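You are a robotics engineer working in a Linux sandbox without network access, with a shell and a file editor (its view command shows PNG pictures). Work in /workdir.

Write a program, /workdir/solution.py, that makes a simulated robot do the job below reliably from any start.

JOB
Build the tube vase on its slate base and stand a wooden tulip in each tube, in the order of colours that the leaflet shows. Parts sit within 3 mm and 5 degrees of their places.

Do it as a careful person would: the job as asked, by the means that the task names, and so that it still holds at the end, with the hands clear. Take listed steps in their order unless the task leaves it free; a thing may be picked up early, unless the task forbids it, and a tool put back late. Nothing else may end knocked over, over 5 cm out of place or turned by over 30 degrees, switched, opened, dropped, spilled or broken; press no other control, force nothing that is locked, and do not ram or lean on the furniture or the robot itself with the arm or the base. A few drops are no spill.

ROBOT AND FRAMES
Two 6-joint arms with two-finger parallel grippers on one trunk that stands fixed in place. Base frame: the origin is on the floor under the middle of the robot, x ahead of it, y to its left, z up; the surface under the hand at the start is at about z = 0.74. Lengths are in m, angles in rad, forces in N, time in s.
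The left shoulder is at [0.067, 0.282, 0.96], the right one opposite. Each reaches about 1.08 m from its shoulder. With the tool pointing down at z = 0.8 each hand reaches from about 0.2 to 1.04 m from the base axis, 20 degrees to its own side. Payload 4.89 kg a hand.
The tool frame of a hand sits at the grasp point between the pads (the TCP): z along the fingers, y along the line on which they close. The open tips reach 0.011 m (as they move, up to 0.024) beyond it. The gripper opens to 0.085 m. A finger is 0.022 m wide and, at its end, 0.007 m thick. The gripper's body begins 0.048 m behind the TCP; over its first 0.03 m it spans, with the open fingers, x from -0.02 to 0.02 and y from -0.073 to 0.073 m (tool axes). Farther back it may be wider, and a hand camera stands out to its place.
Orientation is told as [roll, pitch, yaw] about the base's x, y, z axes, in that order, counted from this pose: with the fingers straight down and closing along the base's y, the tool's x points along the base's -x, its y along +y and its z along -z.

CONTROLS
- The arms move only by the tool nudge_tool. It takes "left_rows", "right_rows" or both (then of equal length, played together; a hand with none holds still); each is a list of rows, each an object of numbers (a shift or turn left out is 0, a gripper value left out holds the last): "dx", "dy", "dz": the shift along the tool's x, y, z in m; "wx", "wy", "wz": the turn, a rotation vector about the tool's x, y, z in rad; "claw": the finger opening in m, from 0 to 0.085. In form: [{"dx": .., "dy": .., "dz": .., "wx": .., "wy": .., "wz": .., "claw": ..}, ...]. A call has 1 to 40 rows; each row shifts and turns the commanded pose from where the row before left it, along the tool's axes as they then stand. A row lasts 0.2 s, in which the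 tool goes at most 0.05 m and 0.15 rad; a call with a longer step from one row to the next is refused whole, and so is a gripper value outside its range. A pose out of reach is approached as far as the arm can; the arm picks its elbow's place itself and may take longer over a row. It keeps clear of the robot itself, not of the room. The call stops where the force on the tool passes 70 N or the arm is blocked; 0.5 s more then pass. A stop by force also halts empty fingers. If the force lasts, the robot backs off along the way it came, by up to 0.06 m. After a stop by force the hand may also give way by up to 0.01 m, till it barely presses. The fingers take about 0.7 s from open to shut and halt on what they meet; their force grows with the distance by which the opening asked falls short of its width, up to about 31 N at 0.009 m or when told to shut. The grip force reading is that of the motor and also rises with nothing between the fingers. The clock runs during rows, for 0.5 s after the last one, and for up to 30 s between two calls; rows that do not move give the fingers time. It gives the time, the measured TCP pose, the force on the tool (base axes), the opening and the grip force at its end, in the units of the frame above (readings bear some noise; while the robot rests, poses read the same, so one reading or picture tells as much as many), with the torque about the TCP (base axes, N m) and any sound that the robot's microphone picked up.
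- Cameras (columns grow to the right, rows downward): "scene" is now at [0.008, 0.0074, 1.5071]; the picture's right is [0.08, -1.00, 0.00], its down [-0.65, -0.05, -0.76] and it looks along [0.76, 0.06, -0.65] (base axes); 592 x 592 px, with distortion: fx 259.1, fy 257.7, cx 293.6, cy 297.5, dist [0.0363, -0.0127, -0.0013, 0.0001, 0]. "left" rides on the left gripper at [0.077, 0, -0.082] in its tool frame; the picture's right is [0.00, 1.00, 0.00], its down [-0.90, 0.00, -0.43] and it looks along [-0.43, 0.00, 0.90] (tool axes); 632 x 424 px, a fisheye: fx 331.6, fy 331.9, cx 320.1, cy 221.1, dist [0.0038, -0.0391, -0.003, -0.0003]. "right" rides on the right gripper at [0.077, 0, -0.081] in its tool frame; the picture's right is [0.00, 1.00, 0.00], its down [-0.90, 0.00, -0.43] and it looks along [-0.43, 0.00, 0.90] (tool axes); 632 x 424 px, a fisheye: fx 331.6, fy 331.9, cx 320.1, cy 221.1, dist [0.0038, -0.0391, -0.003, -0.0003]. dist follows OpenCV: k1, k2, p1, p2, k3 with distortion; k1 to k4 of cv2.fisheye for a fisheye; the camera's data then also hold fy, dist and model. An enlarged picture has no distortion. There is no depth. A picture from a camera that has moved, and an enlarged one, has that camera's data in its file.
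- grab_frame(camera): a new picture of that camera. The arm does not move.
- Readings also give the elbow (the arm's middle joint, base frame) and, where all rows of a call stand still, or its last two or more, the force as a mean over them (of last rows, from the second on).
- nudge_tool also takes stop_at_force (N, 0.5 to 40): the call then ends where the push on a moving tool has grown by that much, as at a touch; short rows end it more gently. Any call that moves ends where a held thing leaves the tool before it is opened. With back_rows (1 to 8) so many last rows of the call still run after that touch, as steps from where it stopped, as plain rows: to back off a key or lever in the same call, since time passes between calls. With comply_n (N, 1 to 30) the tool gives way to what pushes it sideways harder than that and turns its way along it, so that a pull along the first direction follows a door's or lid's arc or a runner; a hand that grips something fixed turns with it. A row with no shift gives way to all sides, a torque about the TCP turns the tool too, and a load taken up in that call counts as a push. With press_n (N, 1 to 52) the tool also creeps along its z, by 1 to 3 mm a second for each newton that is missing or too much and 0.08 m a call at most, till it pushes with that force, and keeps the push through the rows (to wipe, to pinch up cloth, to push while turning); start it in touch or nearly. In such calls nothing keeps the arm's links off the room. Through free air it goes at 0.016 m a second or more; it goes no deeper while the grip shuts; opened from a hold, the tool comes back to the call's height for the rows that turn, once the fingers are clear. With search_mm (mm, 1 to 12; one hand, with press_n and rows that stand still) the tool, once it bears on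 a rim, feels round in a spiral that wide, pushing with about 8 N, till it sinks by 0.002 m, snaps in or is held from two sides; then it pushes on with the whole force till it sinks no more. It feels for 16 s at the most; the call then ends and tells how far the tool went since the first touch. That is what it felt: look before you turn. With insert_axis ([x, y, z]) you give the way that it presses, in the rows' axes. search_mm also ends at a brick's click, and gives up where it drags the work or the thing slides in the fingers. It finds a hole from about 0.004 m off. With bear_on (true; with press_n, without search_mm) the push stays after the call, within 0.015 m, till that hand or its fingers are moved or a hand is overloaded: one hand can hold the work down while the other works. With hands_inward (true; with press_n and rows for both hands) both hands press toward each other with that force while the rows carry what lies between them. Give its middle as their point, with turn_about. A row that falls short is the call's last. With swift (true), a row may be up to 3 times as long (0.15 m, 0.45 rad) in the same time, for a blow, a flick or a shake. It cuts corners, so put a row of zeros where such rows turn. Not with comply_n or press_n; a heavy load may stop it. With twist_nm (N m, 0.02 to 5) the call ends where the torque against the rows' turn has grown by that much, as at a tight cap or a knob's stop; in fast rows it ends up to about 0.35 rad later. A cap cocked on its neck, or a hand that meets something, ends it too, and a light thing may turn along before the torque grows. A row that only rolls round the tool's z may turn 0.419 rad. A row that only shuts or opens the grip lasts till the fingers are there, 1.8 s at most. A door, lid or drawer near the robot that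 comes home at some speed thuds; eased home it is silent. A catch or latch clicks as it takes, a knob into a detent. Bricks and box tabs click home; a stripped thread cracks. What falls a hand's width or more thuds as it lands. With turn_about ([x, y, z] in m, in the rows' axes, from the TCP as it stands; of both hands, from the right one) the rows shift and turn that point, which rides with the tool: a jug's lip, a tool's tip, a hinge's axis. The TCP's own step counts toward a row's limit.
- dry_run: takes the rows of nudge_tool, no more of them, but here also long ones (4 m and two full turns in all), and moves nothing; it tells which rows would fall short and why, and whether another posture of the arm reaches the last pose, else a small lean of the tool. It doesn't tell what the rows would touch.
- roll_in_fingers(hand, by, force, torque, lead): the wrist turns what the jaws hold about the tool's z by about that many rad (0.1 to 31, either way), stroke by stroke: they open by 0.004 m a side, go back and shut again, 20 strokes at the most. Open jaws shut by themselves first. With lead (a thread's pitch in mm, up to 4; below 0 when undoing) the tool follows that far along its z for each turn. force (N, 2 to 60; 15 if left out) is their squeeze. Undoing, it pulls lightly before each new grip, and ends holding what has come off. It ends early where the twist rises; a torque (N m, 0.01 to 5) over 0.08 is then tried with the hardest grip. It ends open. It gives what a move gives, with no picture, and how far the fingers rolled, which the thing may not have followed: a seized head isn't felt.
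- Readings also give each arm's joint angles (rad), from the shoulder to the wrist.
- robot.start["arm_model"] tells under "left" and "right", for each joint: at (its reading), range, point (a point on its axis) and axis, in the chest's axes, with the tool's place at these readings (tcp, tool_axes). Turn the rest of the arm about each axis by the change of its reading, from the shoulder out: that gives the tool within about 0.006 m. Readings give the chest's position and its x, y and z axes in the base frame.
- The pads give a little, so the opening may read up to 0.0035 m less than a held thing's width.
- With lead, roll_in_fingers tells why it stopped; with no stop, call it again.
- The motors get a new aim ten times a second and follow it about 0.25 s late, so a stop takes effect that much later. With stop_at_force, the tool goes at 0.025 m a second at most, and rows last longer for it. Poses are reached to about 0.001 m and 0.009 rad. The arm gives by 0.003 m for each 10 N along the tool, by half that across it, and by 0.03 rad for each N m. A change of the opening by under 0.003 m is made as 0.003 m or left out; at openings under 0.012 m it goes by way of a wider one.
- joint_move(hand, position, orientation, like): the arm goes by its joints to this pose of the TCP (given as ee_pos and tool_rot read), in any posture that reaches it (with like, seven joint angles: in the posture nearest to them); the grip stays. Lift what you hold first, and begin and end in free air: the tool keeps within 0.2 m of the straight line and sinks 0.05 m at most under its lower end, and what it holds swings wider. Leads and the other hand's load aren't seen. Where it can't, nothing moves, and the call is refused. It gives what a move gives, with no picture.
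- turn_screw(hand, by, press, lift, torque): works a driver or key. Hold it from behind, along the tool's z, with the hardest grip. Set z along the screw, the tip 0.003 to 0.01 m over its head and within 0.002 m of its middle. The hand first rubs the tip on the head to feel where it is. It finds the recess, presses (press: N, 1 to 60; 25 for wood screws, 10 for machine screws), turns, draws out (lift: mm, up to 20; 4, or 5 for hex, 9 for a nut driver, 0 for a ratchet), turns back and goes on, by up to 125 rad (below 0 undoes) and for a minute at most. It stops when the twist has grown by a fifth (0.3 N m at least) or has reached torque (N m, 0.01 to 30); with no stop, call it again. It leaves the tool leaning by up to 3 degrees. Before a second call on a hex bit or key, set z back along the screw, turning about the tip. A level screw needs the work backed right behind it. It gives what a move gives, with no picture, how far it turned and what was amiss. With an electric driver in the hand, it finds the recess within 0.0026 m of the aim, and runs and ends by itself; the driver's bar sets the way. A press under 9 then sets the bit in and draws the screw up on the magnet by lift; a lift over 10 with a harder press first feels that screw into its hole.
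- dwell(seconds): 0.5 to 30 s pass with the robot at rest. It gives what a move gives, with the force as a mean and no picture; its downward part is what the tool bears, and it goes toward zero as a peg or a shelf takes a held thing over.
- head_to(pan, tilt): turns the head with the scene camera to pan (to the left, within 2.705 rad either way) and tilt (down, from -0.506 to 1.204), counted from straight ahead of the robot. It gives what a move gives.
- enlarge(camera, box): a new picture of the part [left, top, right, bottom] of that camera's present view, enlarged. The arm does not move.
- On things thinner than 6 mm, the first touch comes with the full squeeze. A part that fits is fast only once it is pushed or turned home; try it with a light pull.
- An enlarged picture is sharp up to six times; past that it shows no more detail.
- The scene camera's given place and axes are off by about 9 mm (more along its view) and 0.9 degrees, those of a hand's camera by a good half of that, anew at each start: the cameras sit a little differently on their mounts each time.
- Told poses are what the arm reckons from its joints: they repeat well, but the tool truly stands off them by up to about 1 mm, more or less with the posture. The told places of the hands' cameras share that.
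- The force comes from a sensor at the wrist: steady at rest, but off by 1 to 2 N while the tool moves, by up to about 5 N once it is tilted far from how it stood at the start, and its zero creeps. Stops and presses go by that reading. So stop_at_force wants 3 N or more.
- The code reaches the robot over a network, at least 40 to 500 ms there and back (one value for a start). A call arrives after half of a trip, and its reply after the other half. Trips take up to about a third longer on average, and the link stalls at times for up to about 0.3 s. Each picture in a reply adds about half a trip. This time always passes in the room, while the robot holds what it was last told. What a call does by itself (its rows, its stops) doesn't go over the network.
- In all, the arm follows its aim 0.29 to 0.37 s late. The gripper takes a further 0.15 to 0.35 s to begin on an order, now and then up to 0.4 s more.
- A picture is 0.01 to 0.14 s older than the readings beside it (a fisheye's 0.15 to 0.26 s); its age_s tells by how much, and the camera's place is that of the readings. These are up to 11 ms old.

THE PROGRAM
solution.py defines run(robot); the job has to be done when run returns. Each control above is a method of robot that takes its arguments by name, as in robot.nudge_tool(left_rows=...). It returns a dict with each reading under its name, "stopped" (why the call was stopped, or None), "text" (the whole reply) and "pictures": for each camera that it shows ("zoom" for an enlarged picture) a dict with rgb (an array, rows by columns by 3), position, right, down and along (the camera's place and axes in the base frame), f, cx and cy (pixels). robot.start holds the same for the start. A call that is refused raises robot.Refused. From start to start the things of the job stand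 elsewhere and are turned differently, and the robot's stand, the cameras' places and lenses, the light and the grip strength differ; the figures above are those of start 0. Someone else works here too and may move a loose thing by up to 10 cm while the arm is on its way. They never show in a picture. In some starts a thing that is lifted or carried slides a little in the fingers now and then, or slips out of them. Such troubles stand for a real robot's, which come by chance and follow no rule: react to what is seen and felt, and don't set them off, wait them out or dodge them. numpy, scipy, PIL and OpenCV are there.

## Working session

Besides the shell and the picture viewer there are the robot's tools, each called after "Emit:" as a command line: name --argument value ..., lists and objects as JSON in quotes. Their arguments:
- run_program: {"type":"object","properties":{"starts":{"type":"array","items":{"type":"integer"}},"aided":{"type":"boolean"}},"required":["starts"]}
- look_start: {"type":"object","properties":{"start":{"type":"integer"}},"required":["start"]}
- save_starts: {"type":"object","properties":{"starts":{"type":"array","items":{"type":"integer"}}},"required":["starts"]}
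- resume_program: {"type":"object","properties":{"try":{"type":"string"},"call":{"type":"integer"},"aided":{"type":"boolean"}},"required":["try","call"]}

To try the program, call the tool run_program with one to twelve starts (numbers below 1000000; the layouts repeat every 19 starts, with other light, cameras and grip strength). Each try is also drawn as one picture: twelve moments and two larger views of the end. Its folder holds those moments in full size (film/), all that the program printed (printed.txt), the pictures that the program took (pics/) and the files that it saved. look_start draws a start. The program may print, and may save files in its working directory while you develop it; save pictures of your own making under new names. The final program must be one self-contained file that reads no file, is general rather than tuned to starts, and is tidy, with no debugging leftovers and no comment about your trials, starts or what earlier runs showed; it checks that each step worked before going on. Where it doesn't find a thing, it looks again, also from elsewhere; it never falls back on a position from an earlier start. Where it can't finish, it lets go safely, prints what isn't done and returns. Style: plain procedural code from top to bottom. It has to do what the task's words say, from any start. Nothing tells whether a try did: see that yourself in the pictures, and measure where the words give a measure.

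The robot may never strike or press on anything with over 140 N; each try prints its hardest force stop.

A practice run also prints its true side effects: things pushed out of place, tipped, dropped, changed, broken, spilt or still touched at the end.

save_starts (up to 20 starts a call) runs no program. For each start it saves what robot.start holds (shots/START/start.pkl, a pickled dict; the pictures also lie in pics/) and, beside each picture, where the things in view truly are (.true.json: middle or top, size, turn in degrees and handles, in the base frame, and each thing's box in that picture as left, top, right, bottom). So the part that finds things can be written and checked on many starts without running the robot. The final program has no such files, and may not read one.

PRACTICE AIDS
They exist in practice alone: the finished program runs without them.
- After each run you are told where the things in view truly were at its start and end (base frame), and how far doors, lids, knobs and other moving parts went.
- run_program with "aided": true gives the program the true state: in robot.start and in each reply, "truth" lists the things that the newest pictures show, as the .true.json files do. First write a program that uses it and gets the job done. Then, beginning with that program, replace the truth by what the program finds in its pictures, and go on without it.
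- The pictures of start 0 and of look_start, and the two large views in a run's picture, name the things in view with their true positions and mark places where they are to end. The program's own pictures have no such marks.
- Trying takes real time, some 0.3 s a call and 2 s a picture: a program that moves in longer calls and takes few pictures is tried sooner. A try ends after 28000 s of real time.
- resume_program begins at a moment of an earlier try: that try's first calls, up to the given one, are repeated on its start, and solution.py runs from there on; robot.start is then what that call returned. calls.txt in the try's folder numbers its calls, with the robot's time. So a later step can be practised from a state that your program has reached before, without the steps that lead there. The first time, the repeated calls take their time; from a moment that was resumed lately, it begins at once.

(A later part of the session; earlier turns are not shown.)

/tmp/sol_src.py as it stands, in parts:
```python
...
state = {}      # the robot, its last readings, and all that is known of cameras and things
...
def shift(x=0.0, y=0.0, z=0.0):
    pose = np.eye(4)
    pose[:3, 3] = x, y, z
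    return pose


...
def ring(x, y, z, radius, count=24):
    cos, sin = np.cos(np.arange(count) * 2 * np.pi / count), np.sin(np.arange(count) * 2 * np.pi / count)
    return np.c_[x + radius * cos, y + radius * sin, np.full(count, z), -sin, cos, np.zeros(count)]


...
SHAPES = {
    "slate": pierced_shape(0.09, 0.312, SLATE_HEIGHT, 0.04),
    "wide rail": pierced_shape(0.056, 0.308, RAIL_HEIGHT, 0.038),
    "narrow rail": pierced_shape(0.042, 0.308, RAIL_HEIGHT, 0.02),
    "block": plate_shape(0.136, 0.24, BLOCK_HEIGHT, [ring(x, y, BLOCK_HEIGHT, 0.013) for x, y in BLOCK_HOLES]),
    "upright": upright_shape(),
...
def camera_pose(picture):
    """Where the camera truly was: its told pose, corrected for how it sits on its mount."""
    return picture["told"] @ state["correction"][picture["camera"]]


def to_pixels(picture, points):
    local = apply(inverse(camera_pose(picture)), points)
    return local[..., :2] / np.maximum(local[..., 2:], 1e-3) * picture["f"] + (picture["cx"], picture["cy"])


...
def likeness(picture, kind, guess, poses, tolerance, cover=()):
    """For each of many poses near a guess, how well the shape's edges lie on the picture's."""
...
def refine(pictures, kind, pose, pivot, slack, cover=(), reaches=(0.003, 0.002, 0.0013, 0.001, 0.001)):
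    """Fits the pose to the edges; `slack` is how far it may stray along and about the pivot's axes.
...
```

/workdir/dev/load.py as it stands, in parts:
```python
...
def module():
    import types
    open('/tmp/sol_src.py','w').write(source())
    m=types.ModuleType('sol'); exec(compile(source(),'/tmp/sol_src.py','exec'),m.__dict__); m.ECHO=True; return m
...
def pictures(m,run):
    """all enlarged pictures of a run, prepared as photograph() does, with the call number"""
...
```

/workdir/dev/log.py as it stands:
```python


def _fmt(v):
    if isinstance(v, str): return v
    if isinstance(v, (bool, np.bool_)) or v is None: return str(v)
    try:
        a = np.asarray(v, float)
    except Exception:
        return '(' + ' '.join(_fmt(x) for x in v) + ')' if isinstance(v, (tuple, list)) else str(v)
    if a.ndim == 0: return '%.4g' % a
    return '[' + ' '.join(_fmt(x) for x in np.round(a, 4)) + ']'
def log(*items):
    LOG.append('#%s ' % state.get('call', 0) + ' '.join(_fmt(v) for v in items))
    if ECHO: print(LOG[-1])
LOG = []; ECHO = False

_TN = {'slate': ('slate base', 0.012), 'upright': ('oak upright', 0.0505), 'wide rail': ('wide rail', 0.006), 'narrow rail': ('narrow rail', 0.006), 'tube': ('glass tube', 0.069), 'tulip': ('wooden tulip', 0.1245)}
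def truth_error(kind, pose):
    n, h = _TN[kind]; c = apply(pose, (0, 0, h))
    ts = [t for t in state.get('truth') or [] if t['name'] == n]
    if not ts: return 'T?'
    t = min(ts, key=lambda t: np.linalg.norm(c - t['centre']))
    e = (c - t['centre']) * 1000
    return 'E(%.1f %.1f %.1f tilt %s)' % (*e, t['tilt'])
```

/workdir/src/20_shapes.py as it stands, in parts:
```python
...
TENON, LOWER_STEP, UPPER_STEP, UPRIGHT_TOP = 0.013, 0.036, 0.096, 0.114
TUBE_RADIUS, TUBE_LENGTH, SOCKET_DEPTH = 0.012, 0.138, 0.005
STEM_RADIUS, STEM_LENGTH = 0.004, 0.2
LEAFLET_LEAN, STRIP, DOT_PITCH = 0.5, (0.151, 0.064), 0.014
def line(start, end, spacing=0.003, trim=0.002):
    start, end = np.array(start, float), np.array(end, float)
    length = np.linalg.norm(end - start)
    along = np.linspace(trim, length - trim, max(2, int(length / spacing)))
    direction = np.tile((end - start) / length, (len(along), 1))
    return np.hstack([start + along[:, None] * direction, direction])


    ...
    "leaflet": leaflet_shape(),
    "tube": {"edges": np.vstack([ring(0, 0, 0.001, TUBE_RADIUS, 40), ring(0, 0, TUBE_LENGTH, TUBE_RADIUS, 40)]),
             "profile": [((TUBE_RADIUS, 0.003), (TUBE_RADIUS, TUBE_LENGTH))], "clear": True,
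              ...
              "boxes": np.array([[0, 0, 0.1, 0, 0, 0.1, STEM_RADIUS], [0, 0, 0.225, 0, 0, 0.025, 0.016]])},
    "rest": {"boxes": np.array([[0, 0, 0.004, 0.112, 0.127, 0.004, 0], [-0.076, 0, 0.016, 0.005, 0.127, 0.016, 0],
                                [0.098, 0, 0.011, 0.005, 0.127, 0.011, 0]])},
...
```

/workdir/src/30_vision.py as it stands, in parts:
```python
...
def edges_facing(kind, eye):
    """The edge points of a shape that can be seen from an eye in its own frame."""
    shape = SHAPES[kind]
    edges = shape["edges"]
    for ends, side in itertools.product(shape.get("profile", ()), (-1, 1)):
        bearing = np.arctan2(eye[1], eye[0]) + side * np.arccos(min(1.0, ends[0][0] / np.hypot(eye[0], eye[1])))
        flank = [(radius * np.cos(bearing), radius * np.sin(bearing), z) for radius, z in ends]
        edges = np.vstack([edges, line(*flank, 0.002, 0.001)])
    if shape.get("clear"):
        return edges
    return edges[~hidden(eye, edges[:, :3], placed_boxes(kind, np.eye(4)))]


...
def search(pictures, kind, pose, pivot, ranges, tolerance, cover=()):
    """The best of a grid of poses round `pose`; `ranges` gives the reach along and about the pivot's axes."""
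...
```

View /workdir/v/a.png

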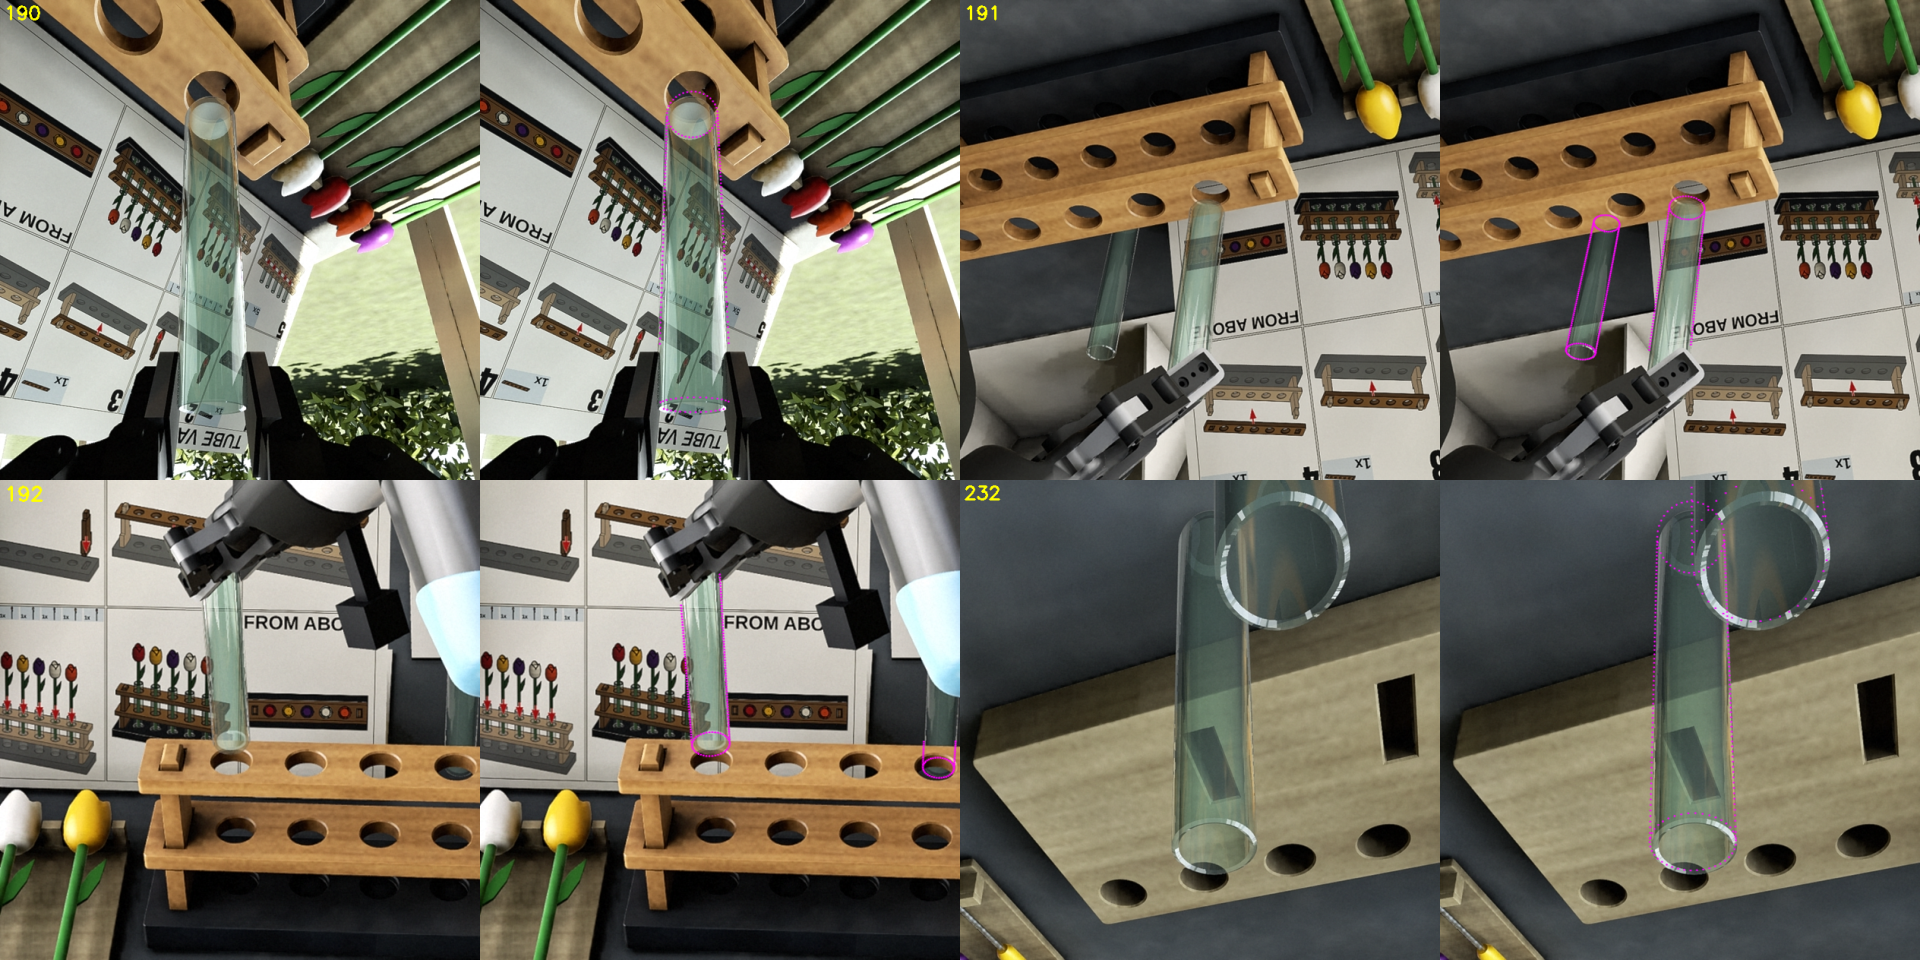

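```bash
cd /workdir/dev && cat > d2.py <<'E'
from load import *
m=module(); run='010_start21'; P=pictures(m,run)
st=pickle.load(open(f'/workdir/runs/{run}/state.pkl','rb')); m.state['correction']=st['correction']; m.state['table']=st['table']
full=m.SHAPES['tube']
def score(p,pose,edges=None,profile=()):
    m.SHAPES['x']={'edges':edges if edges is not None else np.zeros((0,6)),'profile':profile,'clear':True,'boxes':full['boxes']}
    return m.likeness(p,'x',pose,pose[None],0.0002)[0]
items=[]
for p in P:
    if p['call'] in (176,181,203,208,232,237,260,265,290,295,190,191,192,219,220,221,248,249,250,276,277,278,306,307,308):
        c=m.camera_pose(p); best=None
        for t in p['truth'] or []:
            if t['name']=='glass tube':
                px=m.to_pixels(p,np.array(t['centre'])); d=np.linalg.norm(px-np.array(p['rgb'].shape[1::-1])/2)
                if best is None or d<best[0]: best=(d,t)
        if best is None: continue
        pose=m.shift(*best[1]['centre'])@m.shift(0.0008,0.0003,-0.070)
        pose2,share,_=m.refine([p],'tube',pose,pose,np.array([.001,.001,.001,.002,.002,0]))
        items.append((p,pose2)); print(p['call'],p['camera'],int(p['f']),np.round((pose2-pose)[:3,3]*1000,1),round(share,2))
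rs=np.arange(0.007,0.0136,0.0005)
print('r    ',' '.join('%5.1f'%(r*1000) for r in rs))
print('flank',' '.join('%5.2f'%np.mean([score(p,q,profile=[((r,0.005),(r,0.13))]) for p,q in items]) for r in rs))
for z in list(np.arange(-0.002,0.0081,0.001))+list(np.arange(0.135,0.1411,0.001)):
    print('%5.0f'%(z*1000),' '.join('%5.2f'%np.mean([score(p,q,m.ring(0,0,z,r,60)) for p,q in items]) for r in rs))
E
python d2.py
```

```text
176 right 916 [ 0.1 -0.6  0.4] 0.84
181 right 677 [ 0.1 -0.5  0.5] 0.78
190 right 494 [ 0.7 -0.3  0.9] 0.88
191 left 1201 [ 0.7 -0.4  0.8] 0.7
192 scene 1903 [ 0.3 -0.5  0.3] 0.7
203 right 924 [0.8 0.1 0.4] 0.87
208 right 676 [1.1 0.3 0.5] 0.86
219 right 496 [0.1 0.1 1. ] 0.83
220 left 1204 [ 0.4 -0.1  0.5] 0.63
221 scene 1903 [ 0.3 -0.3  0.3] 0.78
232 right 908 [ 0.5 -0.2  0.4] 0.81
237 right 676 [ 0.9 -0.3  0.4] 0.74
248 right 497 [ 0.2 -0.   0.9] 0.79
249 left 1213 [ 0.2 -0.2  0.3] 0.81
250 scene 1881 [ 0.3 -0.9  0.4] 0.79
260 left 880 [ 0.6 -0.6  0.1] 0.72
265 left 640 [ 0.6 -0.6  0.6] 0.79
276 left 472 [ 0.  -0.2  0.5] 0.91
277 right 1249 [0.1 0.4 1. ] 0.79
278 scene 1881 [0. 0. 0.] 0.0
290 right 924 [-0.2 -0.5  0.3] 0.88
295 right 778 [ 0.  -0.4  0.3] 0.9
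306 right 524 [0.7 0.4 0.7] 0.67
307 left 1214 [ 0.5 -0.9  1.3] 0.76
308 scene 1903 [ 0.4 -0.7  0.9] 0.9
r       7.0   7.5   8.0   8.5   9.0   9.5  10.0  10.5  11.0  11.5  12.0  12.5  13.0  13.5
flank -0.03 -0.03 -0.01  0.02  0.05  0.06  0.09  0.03  0.06  0.15  0.24  0.11 -0.11 -0.13
   -2  0.03  0.03  0.02  0.01  0.04  0.06  0.03 -0.02 -0.04 -0.04 -0.02  0.00  0.02  0.02
   -1  0.01  0.03  0.04  0.05  0.04  0.03  0.03  0.03  0.00 -0.00  0.01  0.02  0.00 -0.02
    0 -0.01  0.01  0.04  0.07  0.03  0.00  0.01  0.04  0.08  0.08  0.06  0.01 -0.03 -0.04
    1 -0.01  0.00  0.02  0.03  0.05  0.02  0.00  0.03  0.11  0.15  0.10  0.02 -0.02 -0.03
    2 -0.01 -0.01 -0.02 -0.00  0.04  0.08  0.08  0.07  0.08  0.10  0.10  0.05  0.00 -0.02
    3 -0.03 -0.04 -0.03 -0.00  0.04  0.12  0.17  0.11  0.03  0.03  0.09  0.08  0.02 -0.01
    4 -0.04 -0.04 -0.02  0.02  0.07  0.11  0.11  0.07  0.02  0.02  0.06  0.08  0.04  0.00
    5 -0.04 -0.03  0.01  0.04  0.06  0.05  0.01 -0.00  0.01  0.03  0.05  0.07  0.04  0.01
    6 -0.02  0.00  0.02  0.04  0.03 -0.00 -0.02 -0.02 -0.01  0.02  0.05  0.07  0.03  0.00
    7  0.01  0.02  0.03  0.03  0.00 -0.01 -0.01 -0.02 -0.02 -0.00  0.04  0.06  0.03  0.00
    8  0.02  0.03  0.02  0.01 -0.01 -0.01  0.00 -0.01 -0.01 -0.01  0.03  0.04  0.03  0.01
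  135  0.02  0.01  0.00  0.00  0.01  0.01 -0.00 -0.02 -0.03 -0.02 -0.00  0.00 -0.01 -0.01
  136  0.01  0.01  0.01  0.01 -0.01 -0.01 -0.01 -0.02 -0.03 -0.02  0.01  0.01 -0.01 -0.01
  137 -0.01 -0.01  0.00  0.03  0.04  0.02 -0.00  0.02  0.05  0.04  0.02  0.03  0.04  0.03
  138 -0.02 -0.02 -0.02 -0.02 -0.00  0.09  0.15  0.07  0.04  0.09  0.19  0.11  0.01 -0.02
  139 -0.00  0.00  0.01  0.03  0.05  0.02 -0.02  0.03  0.09  0.03 -0.02 -0.00  0.02  0.00
  140  0.02  0.03  0.03  0.02  0.01  0.01  0.01  0.00 -0.00  0.00 -0.01 -0.02 -0.01 -0.00
  141 -0.00 -0.00  0.01  0.02  0.01 -0.00 -0.01 -0.02 -0.02 -0.01 -0.00  0.01  0.01  0.02
```

```bash
cd /workdir && python - <<'E'
import re
s=open('src/20_shapes.py').read()
old=s[s.index('    "tube": {'):s.index('    "rest": {')]
new='''    "tube": {"edges": np.vstack([ring(0, 0, z, radius, 36) for radius, z in
                                 ((0.0115, 0.001), (BORE, TUBE_FLOOR), (BORE, TUBE_LENGTH), (TUBE_RADIUS, TUBE_LENGTH))]),
             "profile": [((TUBE_RADIUS, 0.003), (TUBE_RADIUS, TUBE_LENGTH), 0.005), ((BORE, 0.005), (BORE, TUBE_LENGTH), 0.012)],
             "boxes": np.array([[0, 0, TUBE_LENGTH / 2, 0, 0, TUBE_LENGTH / 2, TUBE_RADIUS]]), "clear": True},
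    "tulip": {"edges": ring(0, 0, 0.0005, STEM_RADIUS - 0.0005, 16),
              "profile": [((STEM_RADIUS, 0.002), (STEM_RADIUS, LEAF_FOOT), 0.003), ((0.011, 0.205), (0.0155, 0.215), 0.001),
                          ((0.016, 0.217), (0.0145, 0.24), 0.002)],
              "boxes": np.array([[0, 0, 0.1, 0, 0, 0.1, STEM_RADIUS], [0, 0, 0.225, 0, 0, 0.025, 0.016]])},
'''
s=s.replace(old,new)
s=s.replace('TUBE_RADIUS, TUBE_LENGTH, SOCKET_DEPTH = 0.012, 0.138, 0.005\nSTEM_RADIUS, STEM_LENGTH = 0.004, 0.2','TUBE_RADIUS, BORE, TUBE_LENGTH, TUBE_FLOOR, SOCKET_DEPTH = 0.012, 0.01, 0.138, 0.003, 0.006\nSTEM_RADIUS, LEAF_FOOT = 0.004, 0.146')
open('src/20_shapes.py','w').write(s)
s=open('src/30_vision.py').read()
s=s.replace('''    for ends, side in itertools.product(shape.get("profile", ()), (-1, 1)):''','''    for (*ends, spacing), side in itertools.product(shape.get("profile", ()), (-1, 1)):''').replace('line(*flank, 0.002, 0.001)','line(*flank, spacing, 0.001)')
open('src/30_vision.py','w').write(s)
E
cd dev && cat > d3.py <<'E'
from load import *
m=module(); run='010_start21'; P={p['call']:p for p in pictures(m,run)}
st=pickle.load(open(f'/workdir/runs/{run}/state.pkl','rb')); m.state['correction']=st['correction']; m.state['table']=st['table']
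def truth(p):
    best=None
    for t in p['truth'] or []:
        if t['name']=='glass tube':
            px=m.to_pixels(p,np.array(t['centre'])); d=np.linalg.norm(px-np.array(p['rgb'].shape[1::-1])/2)
            if best is None or d<best[0]: best=(d,t)
    return m.shift(*best[1]['centre'])@m.shift(0.0011,0.0,-0.0695)
ds=np.arange(-0.018,0.019,0.003)
print('    ',' '.join('%5.0f'%(d*1000) for d in ds))
for tol in (0.001,0.0005):
  for g in ((190,191,192),(219,220,221),(248,249,250),(276,277),(306,307,308)):
    q=truth(P[g[0]]); poses=np.array([m.shift(z=d)@q for d in ds])
    sc=[m.likeness(P[c],'tube',q,poses,tol) for c in g]
    print(g[0],' '.join('%5.2f'%v for v in sc[0]),' | ',' '.join('%5.2f'%v for v in sum(sc)))
for c in (176,181,203,208,232,237,260,265,290,295):
    p=P[c]; q=truth(p)
    pose=m.search([p],'tube',q,q,(0.02,0.02,0,0,0,0),0.001)
    pose,share,_=m.refine([p],'tube',pose,pose,np.array([0.005, 0.005, 0.0001, 0.0002, 0.0002, 0]))
    print(c,np.round((pose-q)[:3,3]*1000,1),round(share,2))
E
python d3.py
```

```text
       -18   -15   -12    -9    -6    -3    -0     3     6     9    12    15    18
190  0.07  0.06  0.04  0.05  0.05  0.08  0.14  0.08  0.09  0.06  0.08  0.07  0.09  |   0.32  0.33  0.23  0.14  0.15  0.31  0.53  0.37  0.28  0.25  0.32  0.36  0.32
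219  0.07  0.07  0.06  0.06  0.02  0.06  0.14  0.10  0.07  0.08  0.06  0.06  0.06  |   0.32  0.34  0.22  0.20  0.17  0.23  0.46  0.42  0.32  0.28  0.26  0.28  0.30
248  0.05  0.04  0.04  0.06  0.06  0.10  0.17  0.11  0.08  0.07  0.06  0.09  0.09  |   0.28  0.26  0.21  0.21  0.23  0.35  0.53  0.44  0.33  0.30  0.30  0.34  0.35
276  0.10  0.11  0.10  0.07  0.07  0.13  0.19  0.10  0.11  0.10  0.08  0.14  0.10  |   0.16  0.33  0.16  0.13  0.18  0.20  0.37  0.26  0.16  0.20  0.14  0.22  0.19
306  0.11  0.09  0.07  0.07  0.06  0.06  0.18  0.11  0.08  0.07  0.08  0.09  0.10  |   0.36  0.33  0.22  0.11  0.08  0.25  0.53  0.44  0.30  0.29  0.31  0.32  0.32
190  0.05  0.05  0.03  0.05  0.05  0.07  0.16  0.04  0.08  0.05  0.07  0.05  0.07  |   0.21  0.27  0.23  0.16  0.17  0.24  0.52  0.26  0.24  0.24  0.27  0.31  0.27
219  0.05  0.05  0.04  0.05  0.01  0.04  0.14  0.05  0.05  0.06  0.04  0.03  0.04  |   0.25  0.30  0.19  0.22  0.18  0.21  0.48  0.33  0.29  0.26  0.26  0.24  0.26
248  0.04  0.03  0.03  0.04  0.03  0.04  0.17  0.05  0.05  0.06  0.04  0.08  0.07  |   0.24  0.21  0.18  0.19  0.16  0.24  0.47  0.30  0.23  0.24  0.24  0.29  0.28
276  0.09  0.10  0.11  0.07  0.06  0.11  0.22  0.09  0.12  0.08  0.09  0.14  0.08  |   0.12  0.30  0.12  0.14  0.17  0.16  0.37  0.20  0.14  0.18  0.12  0.22  0.16
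306  0.08  0.07  0.04  0.04  0.04  0.03  0.19  0.07  0.06  0.04  0.05  0.07  0.07  |   0.31  0.23  0.14  0.11  0.08  0.20  0.48  0.31  0.22  0.25  0.23  0.27  0.26
176 [ 0.1 -0.2 -0. ] 0.71
181 [ 0.2 -0.1 -0. ] 0.69
203 [ 0.7  0.5 -0. ] 0.84
208 [0.7 0.5 0. ] 0.78
232 [ 0.5  0.  -0. ] 0.75
237 [ 0.6  0.  -0. ] 0.76
260 [ 0.2  0.1 -0. ] 0.73
265 [ 0.2 -0.   0. ] 0.8
290 [-0.4 -0.2 -0. ] 0.82
295 [-0.4 -0.1 -0. ] 0.92
```

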